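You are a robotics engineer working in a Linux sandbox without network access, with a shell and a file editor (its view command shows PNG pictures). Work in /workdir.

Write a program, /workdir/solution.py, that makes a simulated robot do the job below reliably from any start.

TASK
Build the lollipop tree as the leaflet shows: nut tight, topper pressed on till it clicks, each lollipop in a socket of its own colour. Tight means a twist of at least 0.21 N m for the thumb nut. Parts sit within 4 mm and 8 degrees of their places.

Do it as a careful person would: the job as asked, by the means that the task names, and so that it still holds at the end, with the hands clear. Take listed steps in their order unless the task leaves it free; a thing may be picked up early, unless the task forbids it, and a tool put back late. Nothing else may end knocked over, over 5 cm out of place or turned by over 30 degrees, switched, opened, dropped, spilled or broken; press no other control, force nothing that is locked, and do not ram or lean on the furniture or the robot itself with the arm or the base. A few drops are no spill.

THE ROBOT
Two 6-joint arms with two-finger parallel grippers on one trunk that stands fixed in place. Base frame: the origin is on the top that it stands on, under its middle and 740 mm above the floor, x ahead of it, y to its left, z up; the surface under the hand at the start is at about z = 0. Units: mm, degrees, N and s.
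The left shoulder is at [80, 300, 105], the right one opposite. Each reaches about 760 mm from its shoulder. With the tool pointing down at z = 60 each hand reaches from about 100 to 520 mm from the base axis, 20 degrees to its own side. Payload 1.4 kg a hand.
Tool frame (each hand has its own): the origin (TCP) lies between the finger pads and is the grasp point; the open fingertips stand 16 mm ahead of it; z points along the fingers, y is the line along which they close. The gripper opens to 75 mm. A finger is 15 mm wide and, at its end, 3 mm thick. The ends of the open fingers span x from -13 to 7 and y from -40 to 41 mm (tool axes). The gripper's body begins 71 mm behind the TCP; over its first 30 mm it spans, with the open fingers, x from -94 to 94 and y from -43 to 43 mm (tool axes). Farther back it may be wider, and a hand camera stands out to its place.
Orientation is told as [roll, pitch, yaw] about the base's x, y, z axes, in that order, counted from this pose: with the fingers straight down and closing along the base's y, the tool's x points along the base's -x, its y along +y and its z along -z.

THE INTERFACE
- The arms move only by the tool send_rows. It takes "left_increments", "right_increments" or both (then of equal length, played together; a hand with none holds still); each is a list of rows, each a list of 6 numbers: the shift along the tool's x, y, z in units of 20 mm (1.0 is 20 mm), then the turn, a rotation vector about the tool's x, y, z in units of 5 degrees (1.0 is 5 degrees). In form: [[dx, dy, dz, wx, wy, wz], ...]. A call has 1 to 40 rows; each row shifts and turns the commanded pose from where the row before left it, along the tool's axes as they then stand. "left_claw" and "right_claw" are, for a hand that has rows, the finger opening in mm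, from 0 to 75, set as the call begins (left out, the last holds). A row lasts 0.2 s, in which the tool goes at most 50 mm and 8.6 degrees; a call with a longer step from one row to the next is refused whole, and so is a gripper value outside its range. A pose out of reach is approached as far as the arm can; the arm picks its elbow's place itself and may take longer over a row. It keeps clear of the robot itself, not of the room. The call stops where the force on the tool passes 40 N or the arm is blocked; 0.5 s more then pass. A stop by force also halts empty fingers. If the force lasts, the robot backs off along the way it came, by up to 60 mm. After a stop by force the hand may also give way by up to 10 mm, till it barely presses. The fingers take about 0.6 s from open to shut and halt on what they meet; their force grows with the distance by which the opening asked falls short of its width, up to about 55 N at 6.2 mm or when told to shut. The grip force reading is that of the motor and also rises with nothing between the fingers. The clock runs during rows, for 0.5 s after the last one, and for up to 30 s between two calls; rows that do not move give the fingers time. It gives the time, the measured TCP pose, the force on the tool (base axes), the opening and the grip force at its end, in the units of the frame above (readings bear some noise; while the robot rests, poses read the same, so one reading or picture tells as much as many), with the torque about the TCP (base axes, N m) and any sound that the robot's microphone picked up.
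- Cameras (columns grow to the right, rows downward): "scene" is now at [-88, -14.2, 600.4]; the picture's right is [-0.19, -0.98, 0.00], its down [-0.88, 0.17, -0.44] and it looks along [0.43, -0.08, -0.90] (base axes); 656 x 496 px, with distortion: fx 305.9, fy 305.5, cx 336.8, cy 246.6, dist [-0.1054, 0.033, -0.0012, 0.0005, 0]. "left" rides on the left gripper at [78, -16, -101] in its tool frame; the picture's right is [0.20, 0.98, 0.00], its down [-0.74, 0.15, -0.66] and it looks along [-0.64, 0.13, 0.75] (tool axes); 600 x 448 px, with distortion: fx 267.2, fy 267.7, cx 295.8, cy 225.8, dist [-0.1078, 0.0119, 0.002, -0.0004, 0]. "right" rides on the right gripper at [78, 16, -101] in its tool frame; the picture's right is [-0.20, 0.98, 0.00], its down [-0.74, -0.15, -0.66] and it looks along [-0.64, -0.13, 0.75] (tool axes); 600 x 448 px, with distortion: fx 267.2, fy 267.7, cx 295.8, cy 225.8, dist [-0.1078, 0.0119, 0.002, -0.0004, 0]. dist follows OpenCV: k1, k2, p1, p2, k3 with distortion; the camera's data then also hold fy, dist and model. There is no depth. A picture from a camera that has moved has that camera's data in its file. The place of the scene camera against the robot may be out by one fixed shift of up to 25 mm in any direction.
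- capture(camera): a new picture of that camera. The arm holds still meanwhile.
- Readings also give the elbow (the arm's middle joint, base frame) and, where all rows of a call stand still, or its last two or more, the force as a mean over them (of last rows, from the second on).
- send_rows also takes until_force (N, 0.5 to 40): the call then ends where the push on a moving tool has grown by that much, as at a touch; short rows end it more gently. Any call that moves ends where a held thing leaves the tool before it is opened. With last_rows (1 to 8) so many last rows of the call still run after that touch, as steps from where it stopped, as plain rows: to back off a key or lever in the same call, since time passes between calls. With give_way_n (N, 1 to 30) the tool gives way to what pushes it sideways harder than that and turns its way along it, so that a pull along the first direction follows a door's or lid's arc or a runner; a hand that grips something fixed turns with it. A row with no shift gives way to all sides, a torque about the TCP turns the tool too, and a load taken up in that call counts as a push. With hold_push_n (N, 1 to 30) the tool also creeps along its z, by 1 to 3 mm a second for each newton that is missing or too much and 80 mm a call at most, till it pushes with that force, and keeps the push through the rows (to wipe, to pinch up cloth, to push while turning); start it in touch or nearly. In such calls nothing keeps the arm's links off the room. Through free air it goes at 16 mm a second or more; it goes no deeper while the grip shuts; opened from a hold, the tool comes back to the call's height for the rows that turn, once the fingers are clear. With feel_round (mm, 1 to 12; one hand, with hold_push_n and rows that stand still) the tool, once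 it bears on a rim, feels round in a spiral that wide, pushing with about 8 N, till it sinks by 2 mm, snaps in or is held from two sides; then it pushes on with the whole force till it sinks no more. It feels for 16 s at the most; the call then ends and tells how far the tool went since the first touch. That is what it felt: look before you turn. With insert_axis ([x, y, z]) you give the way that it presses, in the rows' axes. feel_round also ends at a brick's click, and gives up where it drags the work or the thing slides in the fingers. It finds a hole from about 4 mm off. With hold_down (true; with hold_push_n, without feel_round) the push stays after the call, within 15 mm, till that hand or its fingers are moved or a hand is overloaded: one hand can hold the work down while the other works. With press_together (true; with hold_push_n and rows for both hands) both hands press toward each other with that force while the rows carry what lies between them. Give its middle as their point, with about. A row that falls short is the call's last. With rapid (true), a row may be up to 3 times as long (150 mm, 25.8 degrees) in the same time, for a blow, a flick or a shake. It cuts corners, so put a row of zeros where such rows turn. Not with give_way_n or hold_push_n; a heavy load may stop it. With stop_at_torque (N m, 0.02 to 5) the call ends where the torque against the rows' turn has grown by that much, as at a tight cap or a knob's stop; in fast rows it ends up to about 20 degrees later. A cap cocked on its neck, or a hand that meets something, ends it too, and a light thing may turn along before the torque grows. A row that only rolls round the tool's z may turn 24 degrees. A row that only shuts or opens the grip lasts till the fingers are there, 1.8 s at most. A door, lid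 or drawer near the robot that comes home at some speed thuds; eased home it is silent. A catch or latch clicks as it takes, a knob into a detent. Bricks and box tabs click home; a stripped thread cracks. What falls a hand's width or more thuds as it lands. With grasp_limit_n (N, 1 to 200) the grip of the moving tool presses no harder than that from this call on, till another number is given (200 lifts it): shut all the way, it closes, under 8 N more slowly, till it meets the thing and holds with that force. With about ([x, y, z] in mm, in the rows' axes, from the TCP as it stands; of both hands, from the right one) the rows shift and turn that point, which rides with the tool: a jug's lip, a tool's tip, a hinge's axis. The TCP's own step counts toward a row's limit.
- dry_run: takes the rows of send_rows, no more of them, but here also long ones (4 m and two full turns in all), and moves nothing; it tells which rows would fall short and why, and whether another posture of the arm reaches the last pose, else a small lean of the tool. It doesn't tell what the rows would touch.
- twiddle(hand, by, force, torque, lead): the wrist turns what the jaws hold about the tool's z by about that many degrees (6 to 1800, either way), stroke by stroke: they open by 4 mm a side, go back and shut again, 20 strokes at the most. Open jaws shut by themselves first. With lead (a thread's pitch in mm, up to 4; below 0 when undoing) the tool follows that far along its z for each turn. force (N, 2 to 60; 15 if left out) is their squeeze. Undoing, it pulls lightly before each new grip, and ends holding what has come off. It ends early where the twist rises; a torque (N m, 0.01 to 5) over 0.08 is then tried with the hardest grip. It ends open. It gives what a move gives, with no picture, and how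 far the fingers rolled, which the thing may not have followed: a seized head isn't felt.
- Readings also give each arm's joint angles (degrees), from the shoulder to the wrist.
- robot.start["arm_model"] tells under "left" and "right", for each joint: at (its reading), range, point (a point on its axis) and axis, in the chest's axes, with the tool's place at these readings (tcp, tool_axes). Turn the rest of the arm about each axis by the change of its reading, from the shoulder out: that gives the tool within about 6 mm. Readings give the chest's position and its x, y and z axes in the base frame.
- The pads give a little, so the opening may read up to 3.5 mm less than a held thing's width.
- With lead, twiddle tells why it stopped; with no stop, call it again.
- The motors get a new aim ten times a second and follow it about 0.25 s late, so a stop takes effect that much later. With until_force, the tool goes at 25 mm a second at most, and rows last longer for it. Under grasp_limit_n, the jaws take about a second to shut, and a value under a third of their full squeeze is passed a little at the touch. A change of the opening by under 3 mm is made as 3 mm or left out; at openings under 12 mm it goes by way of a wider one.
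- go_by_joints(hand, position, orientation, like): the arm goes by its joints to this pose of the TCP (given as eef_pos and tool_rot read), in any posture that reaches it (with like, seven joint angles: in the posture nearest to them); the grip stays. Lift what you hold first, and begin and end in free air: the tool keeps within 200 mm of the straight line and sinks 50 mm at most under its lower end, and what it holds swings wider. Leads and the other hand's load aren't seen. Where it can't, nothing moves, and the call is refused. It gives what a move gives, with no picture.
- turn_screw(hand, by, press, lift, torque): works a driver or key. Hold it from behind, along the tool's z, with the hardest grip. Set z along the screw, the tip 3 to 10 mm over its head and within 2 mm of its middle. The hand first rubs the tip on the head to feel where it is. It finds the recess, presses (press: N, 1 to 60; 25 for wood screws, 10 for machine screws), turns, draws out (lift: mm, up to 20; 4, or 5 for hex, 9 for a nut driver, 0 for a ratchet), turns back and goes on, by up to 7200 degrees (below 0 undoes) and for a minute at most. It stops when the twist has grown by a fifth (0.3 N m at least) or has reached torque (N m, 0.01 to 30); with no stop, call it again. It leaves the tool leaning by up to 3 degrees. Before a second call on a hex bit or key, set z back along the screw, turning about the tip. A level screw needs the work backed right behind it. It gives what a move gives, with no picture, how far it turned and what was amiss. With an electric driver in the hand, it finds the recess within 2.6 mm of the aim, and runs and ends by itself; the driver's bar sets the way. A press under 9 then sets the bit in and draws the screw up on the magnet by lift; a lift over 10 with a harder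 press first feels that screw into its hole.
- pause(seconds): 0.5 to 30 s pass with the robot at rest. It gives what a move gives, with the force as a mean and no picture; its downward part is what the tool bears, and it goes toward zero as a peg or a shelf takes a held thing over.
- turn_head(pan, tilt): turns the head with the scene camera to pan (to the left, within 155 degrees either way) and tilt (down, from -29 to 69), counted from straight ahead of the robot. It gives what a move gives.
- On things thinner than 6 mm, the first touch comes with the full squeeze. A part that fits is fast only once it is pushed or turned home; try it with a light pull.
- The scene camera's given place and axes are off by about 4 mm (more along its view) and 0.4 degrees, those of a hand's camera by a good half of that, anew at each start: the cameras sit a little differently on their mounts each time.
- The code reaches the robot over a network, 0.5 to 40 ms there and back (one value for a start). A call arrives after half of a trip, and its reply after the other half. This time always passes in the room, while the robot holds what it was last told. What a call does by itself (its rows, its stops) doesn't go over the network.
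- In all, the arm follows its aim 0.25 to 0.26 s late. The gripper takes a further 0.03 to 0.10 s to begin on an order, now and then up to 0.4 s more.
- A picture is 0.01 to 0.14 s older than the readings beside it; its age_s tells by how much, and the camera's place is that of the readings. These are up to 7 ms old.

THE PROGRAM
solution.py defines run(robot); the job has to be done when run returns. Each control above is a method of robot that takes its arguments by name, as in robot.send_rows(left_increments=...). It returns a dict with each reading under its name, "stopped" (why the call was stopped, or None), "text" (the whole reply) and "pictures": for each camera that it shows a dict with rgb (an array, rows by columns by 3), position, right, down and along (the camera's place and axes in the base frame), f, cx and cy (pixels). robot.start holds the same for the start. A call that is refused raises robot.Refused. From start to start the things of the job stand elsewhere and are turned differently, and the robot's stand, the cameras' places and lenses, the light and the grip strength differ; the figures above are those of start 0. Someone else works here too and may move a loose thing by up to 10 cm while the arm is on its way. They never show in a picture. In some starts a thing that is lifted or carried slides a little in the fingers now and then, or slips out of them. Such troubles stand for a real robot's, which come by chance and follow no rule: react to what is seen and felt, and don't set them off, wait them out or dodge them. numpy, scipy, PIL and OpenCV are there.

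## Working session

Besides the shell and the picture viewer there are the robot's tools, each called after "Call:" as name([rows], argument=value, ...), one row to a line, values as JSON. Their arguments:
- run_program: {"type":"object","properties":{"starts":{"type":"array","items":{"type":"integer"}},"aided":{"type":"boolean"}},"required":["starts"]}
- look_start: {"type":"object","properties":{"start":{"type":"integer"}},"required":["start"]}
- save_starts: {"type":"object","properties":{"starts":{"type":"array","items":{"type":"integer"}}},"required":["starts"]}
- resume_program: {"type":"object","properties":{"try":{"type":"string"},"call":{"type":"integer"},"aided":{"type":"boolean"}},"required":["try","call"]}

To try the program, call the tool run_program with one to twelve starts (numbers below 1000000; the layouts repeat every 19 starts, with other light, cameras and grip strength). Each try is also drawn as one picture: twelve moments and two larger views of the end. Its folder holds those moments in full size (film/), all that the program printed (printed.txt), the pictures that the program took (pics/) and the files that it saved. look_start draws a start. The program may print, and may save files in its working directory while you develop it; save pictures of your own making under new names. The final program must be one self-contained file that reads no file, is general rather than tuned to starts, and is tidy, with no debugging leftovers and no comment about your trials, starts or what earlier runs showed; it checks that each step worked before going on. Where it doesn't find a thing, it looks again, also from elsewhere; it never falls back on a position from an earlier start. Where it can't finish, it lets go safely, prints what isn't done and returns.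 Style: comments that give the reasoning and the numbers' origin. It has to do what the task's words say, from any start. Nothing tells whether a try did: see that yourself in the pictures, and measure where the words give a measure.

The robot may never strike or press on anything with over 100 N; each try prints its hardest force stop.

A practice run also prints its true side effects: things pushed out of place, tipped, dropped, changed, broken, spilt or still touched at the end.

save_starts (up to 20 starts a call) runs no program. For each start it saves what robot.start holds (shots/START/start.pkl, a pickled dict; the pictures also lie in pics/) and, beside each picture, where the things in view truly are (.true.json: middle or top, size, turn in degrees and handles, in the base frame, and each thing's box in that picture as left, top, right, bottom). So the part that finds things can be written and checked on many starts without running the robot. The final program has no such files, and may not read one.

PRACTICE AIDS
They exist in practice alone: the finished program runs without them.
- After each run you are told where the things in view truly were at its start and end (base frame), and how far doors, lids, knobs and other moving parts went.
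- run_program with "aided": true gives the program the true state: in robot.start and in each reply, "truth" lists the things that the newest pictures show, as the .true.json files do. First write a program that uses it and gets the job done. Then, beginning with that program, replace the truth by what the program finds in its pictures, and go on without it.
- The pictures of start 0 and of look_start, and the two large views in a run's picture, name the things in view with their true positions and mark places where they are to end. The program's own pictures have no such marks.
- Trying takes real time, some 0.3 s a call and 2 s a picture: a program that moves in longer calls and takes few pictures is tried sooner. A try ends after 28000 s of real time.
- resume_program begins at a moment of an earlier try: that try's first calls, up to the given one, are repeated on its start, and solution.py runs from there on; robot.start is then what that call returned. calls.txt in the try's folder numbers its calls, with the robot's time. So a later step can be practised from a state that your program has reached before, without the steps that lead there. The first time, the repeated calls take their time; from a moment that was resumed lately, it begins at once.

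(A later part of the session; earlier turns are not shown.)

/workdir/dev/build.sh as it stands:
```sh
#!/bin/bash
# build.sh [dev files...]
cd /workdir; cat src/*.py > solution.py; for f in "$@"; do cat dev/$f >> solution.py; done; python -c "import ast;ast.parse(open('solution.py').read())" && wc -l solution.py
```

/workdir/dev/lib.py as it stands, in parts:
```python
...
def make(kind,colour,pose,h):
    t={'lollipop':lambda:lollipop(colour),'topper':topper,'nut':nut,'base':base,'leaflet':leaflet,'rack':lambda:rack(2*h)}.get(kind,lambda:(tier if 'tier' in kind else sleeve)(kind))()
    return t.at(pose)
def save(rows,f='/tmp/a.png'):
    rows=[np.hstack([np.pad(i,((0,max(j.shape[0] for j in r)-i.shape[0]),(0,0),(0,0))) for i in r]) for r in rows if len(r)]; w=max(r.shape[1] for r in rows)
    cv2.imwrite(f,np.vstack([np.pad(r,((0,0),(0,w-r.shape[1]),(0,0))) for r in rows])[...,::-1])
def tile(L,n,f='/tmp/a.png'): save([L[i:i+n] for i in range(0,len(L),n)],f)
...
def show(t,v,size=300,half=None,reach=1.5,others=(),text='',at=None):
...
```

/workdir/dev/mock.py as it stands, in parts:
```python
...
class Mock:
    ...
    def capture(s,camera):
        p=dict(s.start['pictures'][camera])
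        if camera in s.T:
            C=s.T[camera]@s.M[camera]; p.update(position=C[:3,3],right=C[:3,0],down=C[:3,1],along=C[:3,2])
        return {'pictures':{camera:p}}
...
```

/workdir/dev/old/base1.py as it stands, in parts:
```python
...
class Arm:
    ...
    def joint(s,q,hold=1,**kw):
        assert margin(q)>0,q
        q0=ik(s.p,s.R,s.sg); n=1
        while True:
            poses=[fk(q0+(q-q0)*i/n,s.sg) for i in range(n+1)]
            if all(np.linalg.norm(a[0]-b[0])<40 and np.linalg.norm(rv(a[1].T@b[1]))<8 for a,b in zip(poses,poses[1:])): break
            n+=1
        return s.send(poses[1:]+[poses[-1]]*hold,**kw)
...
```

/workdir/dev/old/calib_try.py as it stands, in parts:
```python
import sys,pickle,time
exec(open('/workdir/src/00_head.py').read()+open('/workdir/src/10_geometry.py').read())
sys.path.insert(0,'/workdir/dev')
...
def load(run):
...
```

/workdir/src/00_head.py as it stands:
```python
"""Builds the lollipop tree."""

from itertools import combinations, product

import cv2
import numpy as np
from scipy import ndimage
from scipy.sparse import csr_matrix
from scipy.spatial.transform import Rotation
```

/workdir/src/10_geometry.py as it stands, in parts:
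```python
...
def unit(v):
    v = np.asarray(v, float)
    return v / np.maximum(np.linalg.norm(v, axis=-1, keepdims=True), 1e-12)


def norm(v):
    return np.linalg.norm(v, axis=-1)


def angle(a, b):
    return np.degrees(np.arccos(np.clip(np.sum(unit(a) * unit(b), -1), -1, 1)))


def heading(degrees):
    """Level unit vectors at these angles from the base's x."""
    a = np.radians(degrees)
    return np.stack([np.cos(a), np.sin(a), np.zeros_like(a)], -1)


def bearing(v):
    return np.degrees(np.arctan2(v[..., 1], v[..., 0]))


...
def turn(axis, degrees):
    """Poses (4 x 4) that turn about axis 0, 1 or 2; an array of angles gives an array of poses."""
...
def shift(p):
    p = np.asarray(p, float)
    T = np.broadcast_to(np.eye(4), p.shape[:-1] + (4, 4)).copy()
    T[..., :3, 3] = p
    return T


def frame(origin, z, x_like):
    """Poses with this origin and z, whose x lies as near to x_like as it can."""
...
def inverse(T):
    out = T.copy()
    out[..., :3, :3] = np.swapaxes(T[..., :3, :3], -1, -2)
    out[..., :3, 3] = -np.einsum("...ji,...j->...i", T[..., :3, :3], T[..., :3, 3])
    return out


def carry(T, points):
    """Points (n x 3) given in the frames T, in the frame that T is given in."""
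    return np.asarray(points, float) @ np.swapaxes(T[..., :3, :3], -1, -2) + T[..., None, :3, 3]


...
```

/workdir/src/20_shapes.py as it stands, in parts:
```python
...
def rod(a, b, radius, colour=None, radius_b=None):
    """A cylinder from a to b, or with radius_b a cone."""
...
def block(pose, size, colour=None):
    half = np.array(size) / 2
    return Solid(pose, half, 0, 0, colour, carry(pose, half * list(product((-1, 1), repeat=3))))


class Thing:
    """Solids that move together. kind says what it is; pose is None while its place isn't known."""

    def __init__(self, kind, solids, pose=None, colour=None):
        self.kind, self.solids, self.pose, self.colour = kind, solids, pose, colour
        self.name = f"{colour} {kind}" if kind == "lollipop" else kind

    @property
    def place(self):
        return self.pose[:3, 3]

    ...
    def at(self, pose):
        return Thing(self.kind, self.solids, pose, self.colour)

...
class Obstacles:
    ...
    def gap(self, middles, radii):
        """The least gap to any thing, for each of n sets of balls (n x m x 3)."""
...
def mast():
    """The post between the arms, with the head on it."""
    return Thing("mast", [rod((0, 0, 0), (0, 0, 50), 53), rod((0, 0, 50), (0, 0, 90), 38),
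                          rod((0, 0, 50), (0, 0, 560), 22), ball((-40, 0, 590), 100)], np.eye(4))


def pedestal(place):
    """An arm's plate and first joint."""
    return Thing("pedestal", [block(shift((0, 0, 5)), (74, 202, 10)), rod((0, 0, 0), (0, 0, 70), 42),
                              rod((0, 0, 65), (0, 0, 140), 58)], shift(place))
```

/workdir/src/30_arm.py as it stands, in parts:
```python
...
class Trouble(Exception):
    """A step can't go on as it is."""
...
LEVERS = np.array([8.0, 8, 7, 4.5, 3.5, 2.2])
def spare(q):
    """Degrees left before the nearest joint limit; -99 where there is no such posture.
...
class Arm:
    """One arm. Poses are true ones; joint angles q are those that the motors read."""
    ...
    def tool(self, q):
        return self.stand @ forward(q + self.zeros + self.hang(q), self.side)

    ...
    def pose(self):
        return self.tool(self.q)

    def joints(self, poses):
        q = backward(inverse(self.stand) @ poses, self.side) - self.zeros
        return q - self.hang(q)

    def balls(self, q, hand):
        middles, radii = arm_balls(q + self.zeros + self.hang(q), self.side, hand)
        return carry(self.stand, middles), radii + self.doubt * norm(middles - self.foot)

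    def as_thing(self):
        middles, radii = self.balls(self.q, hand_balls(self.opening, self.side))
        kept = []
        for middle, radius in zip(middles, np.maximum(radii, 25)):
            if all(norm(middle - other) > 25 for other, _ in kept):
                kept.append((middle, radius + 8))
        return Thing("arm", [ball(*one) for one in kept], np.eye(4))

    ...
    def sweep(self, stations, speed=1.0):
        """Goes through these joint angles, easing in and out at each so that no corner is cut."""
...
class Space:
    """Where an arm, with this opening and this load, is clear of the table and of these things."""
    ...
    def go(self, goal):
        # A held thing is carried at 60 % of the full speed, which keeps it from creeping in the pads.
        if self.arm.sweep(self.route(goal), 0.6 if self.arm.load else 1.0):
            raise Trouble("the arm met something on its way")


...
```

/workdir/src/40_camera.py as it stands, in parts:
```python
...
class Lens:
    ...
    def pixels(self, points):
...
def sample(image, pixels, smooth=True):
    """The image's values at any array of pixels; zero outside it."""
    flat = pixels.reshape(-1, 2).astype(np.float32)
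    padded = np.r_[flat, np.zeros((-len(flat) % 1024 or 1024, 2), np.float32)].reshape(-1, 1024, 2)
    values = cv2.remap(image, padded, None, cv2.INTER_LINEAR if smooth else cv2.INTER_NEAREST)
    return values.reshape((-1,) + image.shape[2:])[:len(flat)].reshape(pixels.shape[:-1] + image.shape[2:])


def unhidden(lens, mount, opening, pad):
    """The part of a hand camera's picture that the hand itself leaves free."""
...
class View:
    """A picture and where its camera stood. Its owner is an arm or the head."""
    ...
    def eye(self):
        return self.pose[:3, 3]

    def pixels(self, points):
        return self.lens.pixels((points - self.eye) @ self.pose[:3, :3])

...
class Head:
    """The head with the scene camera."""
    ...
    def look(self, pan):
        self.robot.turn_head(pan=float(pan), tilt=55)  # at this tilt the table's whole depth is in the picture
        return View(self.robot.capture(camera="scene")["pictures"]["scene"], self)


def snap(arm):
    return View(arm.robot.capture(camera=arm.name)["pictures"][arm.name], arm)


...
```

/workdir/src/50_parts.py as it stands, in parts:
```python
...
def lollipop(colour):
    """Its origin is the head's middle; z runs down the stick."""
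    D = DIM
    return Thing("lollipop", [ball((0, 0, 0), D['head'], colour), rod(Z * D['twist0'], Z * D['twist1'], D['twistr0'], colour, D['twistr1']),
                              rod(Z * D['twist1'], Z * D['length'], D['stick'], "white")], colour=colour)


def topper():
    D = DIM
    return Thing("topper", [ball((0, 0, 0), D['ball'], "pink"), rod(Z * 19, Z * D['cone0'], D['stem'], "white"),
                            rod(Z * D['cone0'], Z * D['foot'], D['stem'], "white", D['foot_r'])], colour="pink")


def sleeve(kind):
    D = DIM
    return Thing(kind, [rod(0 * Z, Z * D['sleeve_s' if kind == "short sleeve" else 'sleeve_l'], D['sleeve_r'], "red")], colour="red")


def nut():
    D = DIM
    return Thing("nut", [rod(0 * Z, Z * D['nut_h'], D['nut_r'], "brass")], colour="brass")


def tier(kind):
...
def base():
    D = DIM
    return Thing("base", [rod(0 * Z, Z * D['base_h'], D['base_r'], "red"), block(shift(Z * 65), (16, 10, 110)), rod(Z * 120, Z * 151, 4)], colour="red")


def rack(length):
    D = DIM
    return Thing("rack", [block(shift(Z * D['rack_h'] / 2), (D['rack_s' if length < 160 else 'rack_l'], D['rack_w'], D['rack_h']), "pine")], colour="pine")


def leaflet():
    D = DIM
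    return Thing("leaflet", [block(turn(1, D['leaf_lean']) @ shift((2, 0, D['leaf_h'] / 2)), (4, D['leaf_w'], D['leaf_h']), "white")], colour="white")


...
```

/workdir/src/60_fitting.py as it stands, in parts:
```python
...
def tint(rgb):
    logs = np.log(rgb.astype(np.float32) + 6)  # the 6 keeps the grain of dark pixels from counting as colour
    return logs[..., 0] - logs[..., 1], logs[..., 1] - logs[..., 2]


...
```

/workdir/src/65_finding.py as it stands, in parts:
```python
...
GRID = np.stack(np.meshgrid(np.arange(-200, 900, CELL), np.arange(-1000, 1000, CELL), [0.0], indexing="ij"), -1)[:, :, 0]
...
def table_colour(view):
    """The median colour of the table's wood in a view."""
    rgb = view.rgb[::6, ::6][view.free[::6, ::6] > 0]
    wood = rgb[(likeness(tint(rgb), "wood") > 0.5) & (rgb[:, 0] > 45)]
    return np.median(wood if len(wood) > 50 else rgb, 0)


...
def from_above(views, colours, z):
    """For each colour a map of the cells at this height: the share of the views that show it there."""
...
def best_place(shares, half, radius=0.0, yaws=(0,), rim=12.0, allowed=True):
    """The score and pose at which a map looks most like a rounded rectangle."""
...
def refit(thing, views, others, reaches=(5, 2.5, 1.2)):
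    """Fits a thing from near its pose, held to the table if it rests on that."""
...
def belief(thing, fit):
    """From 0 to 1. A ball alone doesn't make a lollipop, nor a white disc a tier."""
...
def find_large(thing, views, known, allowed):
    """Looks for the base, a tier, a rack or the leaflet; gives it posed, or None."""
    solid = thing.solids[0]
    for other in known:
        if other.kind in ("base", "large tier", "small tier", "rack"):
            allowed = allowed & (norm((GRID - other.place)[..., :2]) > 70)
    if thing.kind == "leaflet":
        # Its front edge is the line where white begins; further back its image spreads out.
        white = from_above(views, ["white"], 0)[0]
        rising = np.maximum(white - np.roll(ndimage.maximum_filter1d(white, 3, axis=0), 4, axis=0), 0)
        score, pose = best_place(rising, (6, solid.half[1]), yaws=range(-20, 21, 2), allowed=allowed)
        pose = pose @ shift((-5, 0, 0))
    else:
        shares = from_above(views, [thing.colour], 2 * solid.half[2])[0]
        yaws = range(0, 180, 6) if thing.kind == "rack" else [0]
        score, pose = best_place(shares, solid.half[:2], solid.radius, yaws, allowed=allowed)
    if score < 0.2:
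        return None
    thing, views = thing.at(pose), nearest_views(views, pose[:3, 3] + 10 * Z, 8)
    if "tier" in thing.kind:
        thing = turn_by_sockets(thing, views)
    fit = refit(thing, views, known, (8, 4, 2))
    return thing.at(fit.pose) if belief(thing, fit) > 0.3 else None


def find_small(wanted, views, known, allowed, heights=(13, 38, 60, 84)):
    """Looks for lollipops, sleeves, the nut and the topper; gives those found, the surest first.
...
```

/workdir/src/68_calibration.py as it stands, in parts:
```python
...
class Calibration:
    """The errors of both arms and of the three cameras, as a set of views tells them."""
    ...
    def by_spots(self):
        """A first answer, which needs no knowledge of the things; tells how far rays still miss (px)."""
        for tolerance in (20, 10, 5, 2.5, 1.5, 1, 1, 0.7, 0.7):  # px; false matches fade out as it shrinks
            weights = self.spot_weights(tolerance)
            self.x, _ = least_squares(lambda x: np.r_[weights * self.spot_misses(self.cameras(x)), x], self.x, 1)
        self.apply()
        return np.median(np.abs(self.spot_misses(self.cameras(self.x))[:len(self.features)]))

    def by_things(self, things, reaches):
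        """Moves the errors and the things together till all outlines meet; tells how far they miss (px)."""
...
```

View /tmp/a.png

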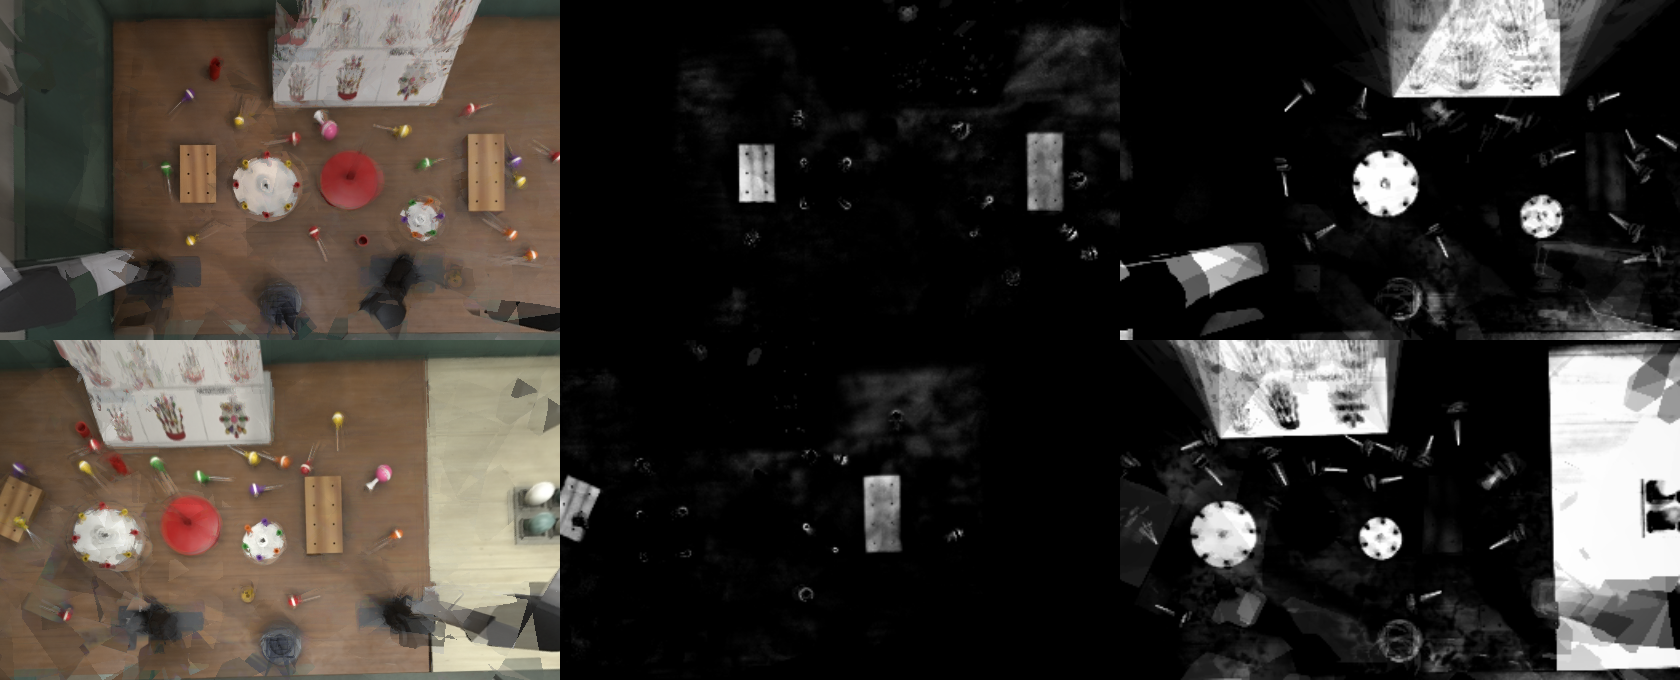

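```bash
cd /workdir; python - <<'E'
def sub(f,a,b):
    s=open(f).read(); assert a in s,(f,a); open(f,'w').write(s.replace(a,b,1))
sub('src/65_finding.py','''    fit = refit(thing, views, known, (8, 4, 2))
    return thing.at(fit.pose) if belief(thing, fit) > 0.3 else None
''','''    fit = refit(thing, views, known, (8, 4, 2))
    if belief(thing, fit) > 0.3:
        return thing.at(fit.pose)
    return thing if score > 0.3 else None  # before the cameras are calibrated, only the map agrees
''')
E
cat > src/70_workplace.py <<'E'


# ----------------------------------------------------------------------------------------------
# The workplace
# ----------------------------------------------------------------------------------------------

TABLE_HALF = np.array([417, 620])
PARKED = np.array([0, -25, 75, 65, 0, 0.0])  # folded back, with the hand half a metre up


def kit():
    """The loose parts that the leaflet lists."""
    colours = ("red", "yellow") * 4 + ("green", "purple", "orange") * 2
    return [tier("large tier"), tier("small tier"), sleeve("short sleeve"), sleeve("long sleeve"), nut(), topper(),
            *map(lollipop, colours)]


def slab(height):
    return Thing("slab", [block(np.eye(4), (4000, 4000, 2 * height))], np.eye(4))


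class Workplace:
    """What is known of the table and of all that is on it."""

    def __init__(self, robot):
        self.arms = [Arm(robot, name) for name in ("left", "right")]
        self.head, self.rng = Head(robot), np.random.default_rng(0)
        self.room, self.things = [], []  # what can't move; what lies loose
        self.tree = []  # the base and the parts that are on it

    def space(self, arm, without=(), more=(), opening=None, load=None):
        things = [thing for thing in self.room + self.things + self.tree if thing not in without]
        return Space(arm, things + list(more) + [other.as_thing() for other in self.arms if other is not arm], opening, load)

    def travel(self, arm, q):
        """Takes an arm to a posture, over the height of any lying thing that may have been moved."""
        ends = arm.balls(np.array([arm.q, q]), Space(arm, [], load=arm.load).hand)
        lowest = (ends[0][..., 2] - ends[1]).min()
        self.space(arm, more=[slab(min(35, lowest - 2))] if lowest > 5 else [], load=arm.load).go(q)

    def park(self, arm):
        if np.abs(arm.q - PARKED).max() > 5:
            self.travel(arm, PARKED)

    def on_table(self, points, margin=0):
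        """Whether points lie on the table, and not under or behind the leaflet."""
        inside = (np.abs(carry(inverse(self.table), points)[..., :2]) < TABLE_HALF - margin).all(-1)
        for thing in self.things:
            if thing.kind == "leaflet":
                local = carry(inverse(thing.pose), points)
                inside &= (local[..., 0] < -8 - margin) | (np.abs(local[..., 1]) > thing.solids[0].half[1] + margin)
        return inside

    def find_furniture(self, views, margin):
        """The table with the walls at its far and left edges, the base and the leaflet."""
        score, self.table = best_place(from_above(views, ["wood"], 0)[0], TABLE_HALF, yaws=range(-6, 7), rim=40)
        if score < 0.15:
            raise Trouble("the table isn't in sight")
        walls = [block(shift((TABLE_HALF[0] + 500 - margin, 0, 0)), (1000, 4000, 4000)),
                 block(shift((0, TABLE_HALF[1] + 500 - margin, 0)), (4000, 1000, 4000)),
                 block(shift((0, -TABLE_HALF[1] - 650 + margin, 0)), (4000, 1000, 700))]  # the next table's things
        self.room = [mast(), *(pedestal(arm.foot) for arm in self.arms), *(Thing("wall", [w], self.table) for w in walls)]
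        self.things = []
        found = [find_large(thing, views, self.room, self.on_table(GRID)) for thing in (base(), leaflet())]
        if None in found:
            raise Trouble("the base or the leaflet isn't in sight")
        self.tree, self.things = found[:1], found[1:]

    def missing(self):
        """The parts of the kit whose place isn't known."""
        parts = kit()
        for thing in self.things + self.tree + [arm.load for arm in self.arms if arm.load]:
            parts = [part for part in parts if part is not next((p for p in parts if p.name == thing.name), None)]
        return parts

    def find_parts(self, views, allowed=True):
        """Adds those of the missing things that these views show."""
        allowed = allowed & self.on_table(GRID)
        racks = [thing for thing in map(rack, (192, 144)) if all(thing.name != other.name for other in self.things)]
        for thing in [part for part in self.missing() if "tier" in part.kind] + racks:
            found = find_large(thing, views, self.room + self.tree + self.things, allowed)
            self.things += [found] if found else []
        small = [part for part in self.missing() if "tier" not in part.kind]
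        for _, thing in find_small(small, views, self.room + self.tree + self.things, allowed) if small else []:
            if any(part.name == thing.name for part in self.missing()):
                self.things.append(thing)

    def overview(self, arm, cells, most, more=()):
        """Hand camera views of these cells of the table, from postures that differ in every joint."""
        views = [snap(arm)]
        q = self.rng.uniform([-110, -30, 40, 30, -45, -110], [110, 60, 130, 82, 45, 110], (12000, 6))
        cameras = arm.tool(q) @ views[0].mount
        good = np.flatnonzero((spare(q) > 5) & (cameras[:, 2, 2] < -0.65) & (cameras[:, 2, 3] < 400))
        good = good[self.space(arm, more=more).gap(q[good]) > 15][:700]
        q, cameras = q[good], cameras[good]
        local = carry(inverse(cameras), cells)
        # A cell counts where it is in the picture, near enough and seen from more than 36 degrees up.
        shown = (sample(views[0].free, views[0].lens.pixels(local), False) * np.clip((650 - norm(local)) / 250, 0, 1)
                 * (norm(local) < 1.7 * cameras[:, 2, 3:]))
        own_side, count, chosen = 1 / (1 + np.exp(-arm.side * cells[:, 1] / 80)), np.zeros(len(cells)), []
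        while len(chosen) < min(most, len(q)):
            gain = shown @ (own_side * (0.6**count + 0.02)) + 1e-6
            if chosen:
                gain *= np.minimum(1, norm((q[:, None] - q[chosen]) / [75, 45, 45, 38, 45, 105]).min(1))
            chosen.append(gain.argmax())
            count += shown[chosen[-1]]
        while chosen:
            k = chosen.pop(np.argmin(norm(q[chosen] - arm.q)))
            try:
                self.space(arm, more=more).go(q[k])
                views.append(snap(arm))
            except Trouble:
                continue
        self.space(arm, more=more).go(PARKED)
        return views

    def viewpoints(self, arm, point, distances, elevations):
        """Postures from which an arm's camera has a clear view of a point, with the camera's place at each."""
        n, view = 6000, arm.last_view
        up = np.radians(self.rng.uniform(*elevations, n))[:, None]
        ahead = heading(self.rng.uniform(0, 360, n)) * np.cos(up) - Z * np.sin(up)
        eyes = point - ahead * self.rng.uniform(*distances, (n, 1))
        cameras = frame(eyes, ahead + self.rng.normal(size=(n, 3)) * 0.3, self.rng.normal(size=(n, 3)))
        q = arm.joints(cameras @ inverse(view.mount))
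        free = cv2.erode(unhidden(view.lens, view.mount, arm.opening, 3), np.ones((41, 41)), borderValue=0)
        good = (spare(q) > 4) & (sample(free, view.lens.pixels(carry(inverse(cameras), [point])[:, 0]), False) > 0)
        q, eyes = q[good][:300], eyes[good][:300]
        clear = self.space(arm, more=[slab(35)], load=arm.load).gap(q) > 14
        return q[clear], eyes[clear]

    def look_at(self, point, n, distances=(150, 220), elevations=(35, 85), arms=None):
        """Up to n close views of a point from each arm that can get them, from different sides."""
        views = []
        for arm in arms or self.arms:
            for other in self.arms:
                if other is not arm:
                    self.park(other)
            q, eyes = self.viewpoints(arm, point, distances, elevations)
            for _ in range(min(n, len(q))):
                apart = np.min([angle(eyes - point, view.eye - point) for view in views] + [np.full(len(q), 50)], 0)
                try:
                    self.travel(arm, q[(apart - norm((q - arm.q) * LEVERS) / 60).argmax()])
                    views.append(snap(arm))
                except Trouble:
                    continue
        return views

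    def survey(self):
        """Looks over the table, calibrates the arms and cameras by what they see, and finds all things."""
        for arm in self.arms:  # straight up and back from where they wait, which is clear of everything
            arm.sweep([arm.q - [0, 25, 0, 0, 0, 0], np.r_[arm.q[0], PARKED[1:]]])
        views = [self.head.look(pan) for pan in (40, -40, 0)]
        # The head's camera may be out by 25 mm. Till the things are known, the arms keep above a
        # lollipop that stands in its rack, and wide of the post and the leaflet.
        self.find_furniture(views, 25)
        unknown = [slab(100), Thing("post", [rod(0 * Z, 160 * Z, 50)], self.tree[0].pose),
                   Thing("leaflet", [block(turn(1, 22) @ shift((80, 0, 160)), (210, 490, 330))], self.things[0].pose)]
        cells = GRID[::10, ::10][self.on_table(GRID[::10, ::10]) & (GRID[::10, ::10, 0] > 20) & (GRID[::10, ::10, 0] < 680)]
        for arm in self.arms:
            views += self.overview(arm, cells + 10 * Z, 12, unknown)
        self.calibration = Calibration(self.arms, self.head, views)
        self.calibration.by_spots()
        for reaches in ((8, 5, 3, 2), (3, 1.5)):
            self.find_furniture(views, 5)
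            self.find_parts(views)
            miss = self.calibration.by_things([t for t in self.tree + self.things if t.kind not in ("leaflet", "rack")], reaches)
        if miss > 1:
            raise Trouble("the cameras' pictures don't agree with one another")
E
python - <<'E'
def sub(f,a,b):
    s=open(f).read(); assert a in s,(f,a); open(f,'w').write(s.replace(a,b,1))
sub('/workdir/src/40_camera.py','''    return View(arm.robot.capture(camera=arm.name)["pictures"][arm.name], arm)''','''    arm.last_view = View(arm.robot.capture(camera=arm.name)["pictures"][arm.name], arm)
    return arm.last_view''')
sub('/workdir/src/20_shapes.py','''    def __init__(self, kind, solids, pose=None, colour=None):
        self.kind, self.solids, self.pose, self.colour = kind, solids, pose, colour
        self.name = f"{colour} {kind}" if kind == "lollipop" else kind
''','''    def __init__(self, kind, solids, pose=None, colour=None, name=None):
        self.kind, self.solids, self.pose, self.colour, self.name = kind, solids, pose, colour, name or kind
''')
sub('/workdir/src/20_shapes.py','return Thing(self.kind, self.solids, pose, self.colour)','return Thing(self.kind, self.solids, pose, self.colour, self.name)')
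sub('/workdir/src/50_parts.py','''D['stick'], "white")], colour=colour)''','''D['stick'], "white")], colour=colour, name=colour + " lollipop")''')
sub('/workdir/src/50_parts.py','''"pine")], colour="pine")''','''"pine")], colour="pine", name=f"rack {int(length > 160)}")''')
sub('/workdir/src/50_parts.py','''(4, D['leaf_w'], D['leaf_h']), "white")]''','''(4, D['leaf_w'], D['leaf_h']), "white"), block(shift((90, 0, 60)), (80, D['leaf_w'], 120))]''')
sub('/workdir/src/00_head.py','import Rotation\n','import Rotation\n\ncv2.setNumThreads(1)\n')
E
cat > dev/hook.py <<'E'


# ---- dev only ----
import pickle as _pk, time as _tm, os as _os, traceback as _tb
np.set_printoptions(linewidth=200, suppress=True, precision=1)
class Spy:
    def __init__(s, robot):
        s._r = robot; s.start = robot.start; s.Refused = robot.Refused; s.n = 0; s.log = [('start', {}, s._lite(robot.start))]; s.truth = {}; s.t0=_tm.time(); s._see(robot.start)
    def _see(s, r):
        if r.get('truth'): s.truth = r['truth']
    def _lite(s, r):
        r = dict(r)
        if r.get('pictures'): r['pictures'] = {k: {a: b for a, b in p.items() if a != 'rgb'} for k, p in r['pictures'].items()}
        return r
    def __getattr__(s, name):
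        if name.startswith('_'): raise AttributeError(name)
        def call(**kw):
            r = getattr(s._r, name)(**kw); s.n += 1; s.log.append((name, kw, s._lite(r))); s._see(r)
            return r
        return call
    def dump(s): _pk.dump(s.log, open('log.pkl', 'wb'))
class _P(_pk.Pickler):
    def persistent_id(s, o):
        if isinstance(o, Spy): return 'robot'
        if isinstance(o, type) and globals().get(o.__name__) is o and o.__name__ not in ('Rotation',): return o.__name__
def ck_load(f, robot=None):
    class U(_pk.Unpickler):
        def persistent_load(s, n): return robot if n == 'robot' else globals()[n]
    import gzip
    return U(open(f, 'rb')).load()
def ck(w, name):
    r = w.head.robot; f = f'ck_{r.n}_{name}.pkl'; cal = getattr(w, 'calibration', None)
    if name != 'survey' and cal: del w.calibration
    _P(open(f, 'wb')).dump(w)
    if cal: w.calibration = cal
    print(f, 'clock', round(max(a.reply['clock'] for a in w.arms)), 'real', round(_tm.time() - r.t0))
def _resume(robot):
    if robot.start.get('clock', 0) == 0 and 'left_eef_pos' in robot.start and not _os.path.exists('/workdir/dev/resume.txt'): return None
    f = open('/workdir/dev/resume.txt').read().strip(); w = ck_load('/workdir/runs/' + f, robot); robot.n = int(f.split('ck_')[1].split('_')[0]); return w
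def run(robot):
    robot = Spy(robot)
    try: experiment(robot, _resume(robot))
    except Exception: print(_tb.format_exc()[-900:])
    finally: robot.dump()
E
cat > dev/e1.py <<'E'
def experiment(robot, w):
    w = Workplace(robot); w.survey(); print([t.name for t in w.missing()], len(w.things)); ck(w, 'survey')
    b = w.tree[0].place
    w.close = w.look_at(b + 120 * Z, 2, (100, 160), (75, 90)) + w.look_at(b + 110 * Z, 2, (110, 160), (10, 50))
    for kind in ('large tier', 'small tier', 'nut', 'topper'):
        t = next(t for t in w.things if t.kind == kind)
        w.close += w.look_at(t.place + 10 * Z, 2, (140, 180), (25, 70), [w.arms[int(t.place[1] < 0)]])
    ck(w, 'close')
E
cat > /tmp/v.py <<'E'
exec(open('/workdir/dev/lib.py').read())
for k in range(12):
    arms,head,V,S,T=survey(f'006_start{k}'); w=Workplace.__new__(Workplace); w.arms=arms; w.find_furniture(S,25)
    th=[make(*t) for t in pickle.load(open(f'/tmp/st{k}.pkl','rb'))[1]]; b=th[0]; l=th[1]
    print(k,(w.tree[0].place-b.place)[:2].round(),(w.things[0].place-l.place)[:2].round(),bearing(w.things[0].pose[:3,0]).round(),bearing(l.pose[:3,0]).round(),(w.table[:2,3]-b.place[:2]).round(),bearing(w.table[:3,0]).round())
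E
python /tmp/v.py; rm -f dev/resume.txt; dev/build.sh hook.py e1.py
```

```text
0 [ 14. -10.] [16. -8.] 0.0 0.0 [ 31. -11.] 0.0
1 [4. 2.] [5. 5.] -1.0 -1.0 [23. -4.] 0.0
2 [10. -1.] [13.  0.] 0.0 1.0 [27. -1.] 0.0
3 [11. -1.] [16. -2.] -1.0 -1.0 [27. -1.] 0.0
4 [8. 0.] [ 9. -1.] 1.0 0.0 [29. -5.] 0.0
5 [10. -3.] [17.  1.] 0.0 1.0 [28. -1.] 0.0
6 [31. 14.] [40.  3.] 1.0 2.0 [45. 16.] 0.0
7 [18.  7.] [-597. -832.] 0.0 1.0 [  36. -428.] 0.0
8 [25. -6.] [32. -2.] -0.0 0.0 [42. -7.] 0.0
9 [ 14. -11.] [ 17. -19.] 1.0 1.0 [ 31. -19.] 0.0
10 [26. 13.] [34.  3.] 1.0 0.0 [41. 16.] 0.0
11 [10. -2.] [12.  0.] -1.0 0.0 [31. -4.] 0.0
1491 solution.py
```

```bash
cd /workdir; python - <<'E'
f='/workdir/src/70_workplace.py'; s=open(f).read()
i=s.index('        score, self.table = best_place'); j=s.index('        walls = [')
s=s[:i]+'''        self.things, self.tree = [], [find_large(base(), views, [], norm(GRID - 300 * X) < 400)]
        if not self.tree[0]:
            raise Trouble("the base isn't in sight")
        # The base stands near the table's middle; that tells this table from its neighbour.
        _, self.table = best_place(from_above(views, ["wood"], 0)[0], TABLE_HALF, yaws=range(-4, 5), rim=40,
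                                   allowed=norm(GRID - self.tree[0].place) < 50)
'''+s[j:]
i=s.index('        self.things = []\n        found = ['); j=s.index('    def missing')
s=s[:i]+'''        found = find_large(leaflet(), views, self.room, self.on_table(GRID) & (GRID[..., 0] > self.tree[0].place[0] + 80))
        if not found:
            raise Trouble("the leaflet isn't in sight")
        self.things.append(found)

'''+s[j:]
open(f,'w').write(s)
E
python /tmp/v.py | sed -n '7,9p'; cat > /tmp/v2.py <<'E'
exec(open('/workdir/dev/lib.py').read())
arms,head,V,S,T=survey(f'006_start7')
def f(m): return cv2.cvtColor((np.clip(m[::-1,::-1],0,1)*255).astype(np.uint8),cv2.COLOR_GRAY2RGB)
save([[S[1].rgb[::2,::2],f(from_above(S,['wood'],0)[0]),f(from_above(S,['white'],0)[0])]]); print(tint(table_colour(S[1])))
E
python /tmp/v2.py; dev/build.sh hook.py e1.py
```

```text
6 [31. 14.] [40.  3.] 1.0 2.0 [45. 16.] 0.0
7 [18.  7.] [23. -2.] 0.0 1.0 [36.  8.] 0.0
8 [25. -6.] [32. -2.] -0.0 0.0 [42. -7.] 0.0
(np.float32(0.23567724), np.float32(0.20972061))
1493 solution.py
```

Call:
run_program(starts=[0,1], aided=true)

```text
start 0: the program ran to its end; ended at 223 s after 97 calls; force stops 0; side effects: none; picture: runs/007_start0/film.png
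truly, at the start (base frame, mm): short sleeve middle [485.0, 202.0, 11.0], turned -13.0 degrees; long sleeve middle [312.0, 422.0, 23.0], turned -7.0 degrees; large tier middle [325.0, 115.0, 15.0], turned -89.0 degrees; small tier middle [324.0, -253.0, 15.0], turned 13.0 degrees; red lollipop middle [141.0, -32.0, 9.0], turned 76.0 degrees; yellow lollipop middle [273.0, -493.0, 9.0], turned 78.0 degrees; red lollipop middle [259.0, -555.0, 9.0], turned 91.0 degrees; yellow lollipop middle [348.0, 326.0, 51.0], turned 108.0 degrees; red lollipop middle [180.0, -387.0, 9.0], turned 151.0 degrees; yellow lollipop middle [453.0, -32.0, 9.0], turned -5.0 degrees; red lollipop middle [167.0, 216.0, 9.0], turned -56.0 degrees; yellow lollipop middle [495.0, 290.0, 9.0], turned 19.0 degrees; green lollipop middle [130.0, -134.0, 9.0], turned -158.0 degrees; purple lollipop middle [82.0, 62.0, 9.0], turned 15.0 degrees; orange lollipop middle [112.0, -498.0, 9.0], turned -120.0 degrees; green lollipop middle [424.0, 395.0, 9.0], turned -146.0 degrees
truly, at the end (base frame, mm): short sleeve middle [485.0, 202.0, 11.0], turned -13.0 degrees; long sleeve middle [312.0, 422.0, 23.0], turned -7.0 degrees; large tier middle [325.0, 115.0, 15.0], turned -89.0 degrees; small tier middle [265.0, -235.0, 15.0], turned 13.0 degrees; red lollipop middle [141.0, -32.0, 9.0], turned 76.0 degrees; red lollipop middle [259.0, -555.0, 9.0], turned 91.0 degrees; yellow lollipop middle [348.0, 326.0, 51.0], turned 108.0 degrees; red lollipop middle [180.0, -387.0, 9.0], turned 151.0 degrees; yellow lollipop middle [453.0, -32.0, 9.0], turned -5.0 degrees; red lollipop middle [167.0, 216.0, 9.0], turned -56.0 degrees; yellow lollipop middle [495.0, 290.0, 9.0], turned 19.0 degrees;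 green lollipop middle [130.0, -134.0, 9.0], turned -158.0 degrees; purple lollipop middle [82.0, 62.0, 9.0], turned 15.0 degrees; orange lollipop middle [112.0, -498.0, 9.0], turned -120.0 degrees; green lollipop middle [424.0, 395.0, 9.0], turned -146.0 degrees; purple lollipop middle [447.0, -320.0, 9.0], turned -159.0 degrees
[] 23
ck_60_survey.pkl clock 108 real 157
ck_97_close.pkl clock 223 real 255

start 1: the program ran to its end; ended at 237 s after 99 calls; force stops 0; side effects: none; picture: runs/007_start1/film.png
truly, at the start (base frame, mm): short sleeve middle [444.0, -15.0, 11.0], turned 132.0 degrees; long sleeve middle [458.0, 39.0, 23.0], turned 174.0 degrees; large tier middle [302.0, 40.0, 15.0], turned -90.0 degrees; small tier middle [279.0, -363.0, 15.0], turned -2.0 degrees; red lollipop middle [222.0, 326.0, 9.0], turned 124.0 degrees; yellow lollipop middle [107.0, -451.0, 9.0], turned 173.0 degrees; red lollipop middle [450.0, -247.0, 9.0], turned -73.0 degrees; yellow lollipop middle [150.0, 66.0, 9.0], turned 105.0 degrees; red lollipop middle [451.0, -640.0, 9.0], turned -72.0 degrees; yellow lollipop middle [394.0, -340.0, 9.0], turned 62.0 degrees; red lollipop middle [319.0, 321.0, 9.0], turned 34.0 degrees; yellow lollipop middle [135.0, 175.0, 9.0], turned -46.0 degrees; green lollipop middle [296.0, -662.0, 9.0], turned -81.0 degrees; purple lollipop middle [453.0, 279.0, 9.0], turned 6.0 degrees; orange lollipop middle [144.0, -558.0, 9.0], turned 52.0 degrees; green lollipop middle [475.0, 141.0, 9.0], turned -67.0 degrees
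truly, at the end (base frame, mm): short sleeve middle [444.0, -15.0, 11.0], turned 132.0 degrees; long sleeve middle [458.0, 39.0, 23.0], turned 174.0 degrees; large tier middle [302.0, 40.0, 15.0], turned -90.0 degrees; small tier middle [279.0, -363.0, 15.0], turned -2.0 degrees; red lollipop middle [222.0, 326.0, 9.0], turned 124.0 degrees; yellow lollipop middle [107.0, -451.0, 9.0], turned 173.0 degrees; red lollipop middle [450.0, -247.0, 9.0], turned -73.0 degrees; yellow lollipop middle [150.0, 66.0, 9.0], turned 105.0 degrees; red lollipop middle [451.0, -640.0, 9.0], turned -72.0 degrees; yellow lollipop middle [394.0, -340.0, 9.0], turned 62.0 degrees; red lollipop middle [319.0, 321.0, 9.0], turned 34.0 degrees; yellow lollipop middle [135.0, 175.0, 9.0], turned -46.0 degrees; green lollipop middle [296.0, -662.0, 9.0], turned -81.0 degrees; purple lollipop middle [453.0, 279.0, 9.0], turned 6.0 degrees; orange lollipop middle [144.0, -558.0, 9.0], turned 52.0 degrees; green lollipop middle [475.0, 141.0, 9.0], turned -67.0 degrees
[] 23
ck_60_survey.pkl clock 105 real 152
ck_99_close.pkl clock 237 real 261
```

```bash
cd /workdir; cat >> dev/lib.py <<'E'
exec(open('/workdir/dev/hook.py').read().split('def _resume')[0])
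np.set_printoptions(linewidth=200,suppress=True,precision=2)
def ckl(f): return ck_load(sorted(glob.glob('/workdir/runs/'+f))[-1])
E
cat > /tmp/v.py <<'E'
exec(open('/workdir/dev/lib.py').read())
w=ckl('007_start1/ck_*close.pkl'); V=w.close; b=w.tree[0]; print(len(V))
L=[show(b,v,330,half=45,reach=0,at=b.place+Z*120,text=f'{(v.eye-b.place).round()}') for v in V[:-8]]
for i,kind in enumerate(('large tier','small tier','nut','topper')):
    t=next(t for t in w.things if t.kind==kind)
    L+=[show(t,v,330,reach=0,half=None if i>1 else 60,text=f'{(v.eye-t.place).round()}') for v in V[-8+2*i:][:2]]
tile(L,4)
E
python /tmp/v.py
```

```text
16
```

View /tmp/a.png

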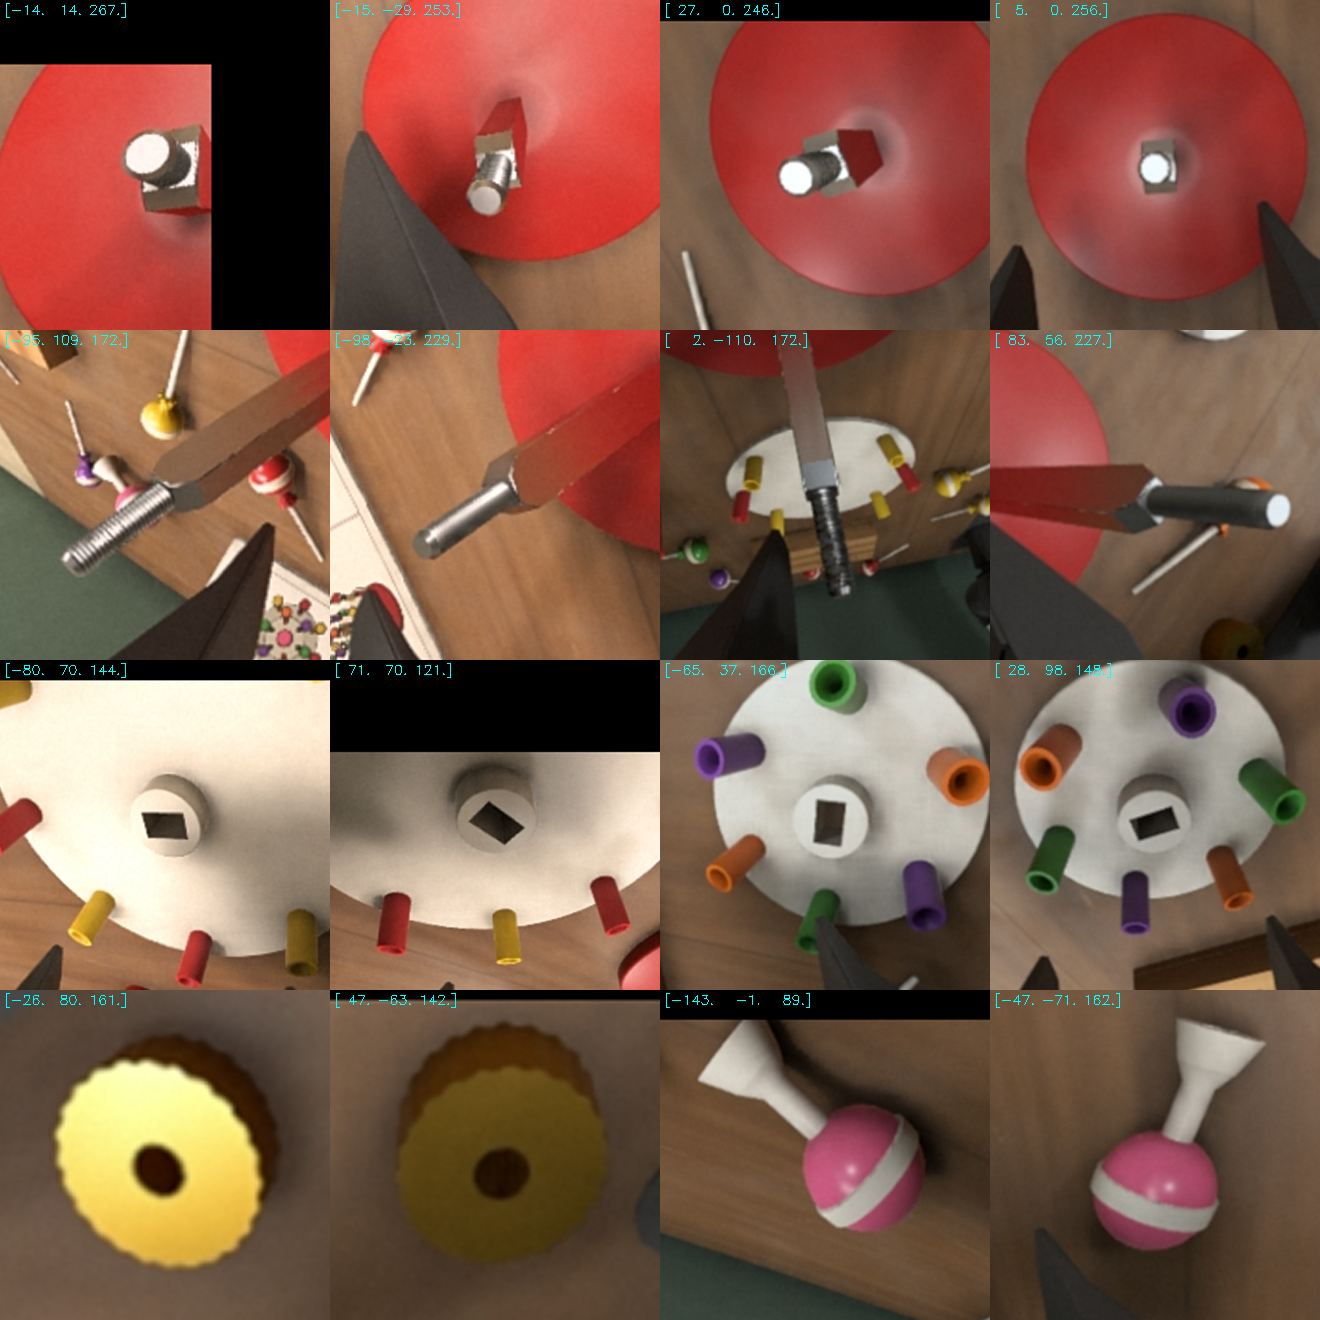

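```bash
cd /workdir; cat >> dev/lib.py <<'E'
def plane(v,o,a,b,ra,rb,s,grid=10):
    A=np.arange(ra[0],ra[1],1/s); B=np.arange(rb[1],rb[0],-1/s); im=sample(v.rgb,v.pixels(o+A[None,:,None]*a+B[:,None,None]*b)).copy()
    for g in range(int(np.ceil(rb[0]/grid))*grid,int(rb[1]),grid):
        r=int((rb[1]-g)*s); im[min(r,len(im)-1),::6]=(0,255,255); cv2.putText(im,str(g),(0,r),0,.35,(0,255,0))
    for g in range(int(np.ceil(ra[0]/grid))*grid,int(ra[1]),grid): im[::6,int((g-ra[0])*s)]=(0,255,255)
    return im
E
cat > /tmp/v.py <<'E'
exec(open('/workdir/dev/lib.py').read())
w=ckl('007_start1/ck_*close.pkl'); V=w.close; R=[]
def own(t,v): return t.at(Fit(t,[v],RESTING,(3,1.5)).pose)
row=[]
for v in V[4:8]:
    b=own(w.tree[0],v); print((b.place-w.tree[0].place),end=' '); row.append(plane(v,w.tree[0].place,unit(np.cross(Z,v.eye-b.place)),Z,(-14,14),(95,158),7))
t=next(t for t in w.things if t.kind=='topper')
for v in V[-2:]: row.append(plane(v,t.place,unit(np.cross(t.axis,v.eye-t.place)),t.axis,(-22,22),(-5,58),7))
R.append(row); row=[]
for i,kind in enumerate(('large tier','small tier')):
    t=next(t for t in w.things if t.kind==kind)
    for v in V[-8+2*i:][:2]:
        t2=own(t,v); row.append(plane(v,t2.place+Z*16,t2.pose[:3,0],t2.pose[:3,1],(-22,22),(-22,22),8)); print(((v.eye-t2.place)@t2.pose[:3,:3]).round(),end=' ')
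R.append(row); R.append([plane(v,w.tree[0].place+Z*112,X,Y,(-22,22),(-22,22),8) for v in V[:4]])
save(R)
E
python /tmp/v.py
```

```text
[ 1.18 -1.69 -0.15] [-1.56 -0.16 -0.11] [ 0.97 -1.19 -0.19] [-0.65 -0.18  0.06] [-69. -81. 144.] [-71.  68. 121.] [-66.  33. 166.] [ 23.  99. 147.] 
```

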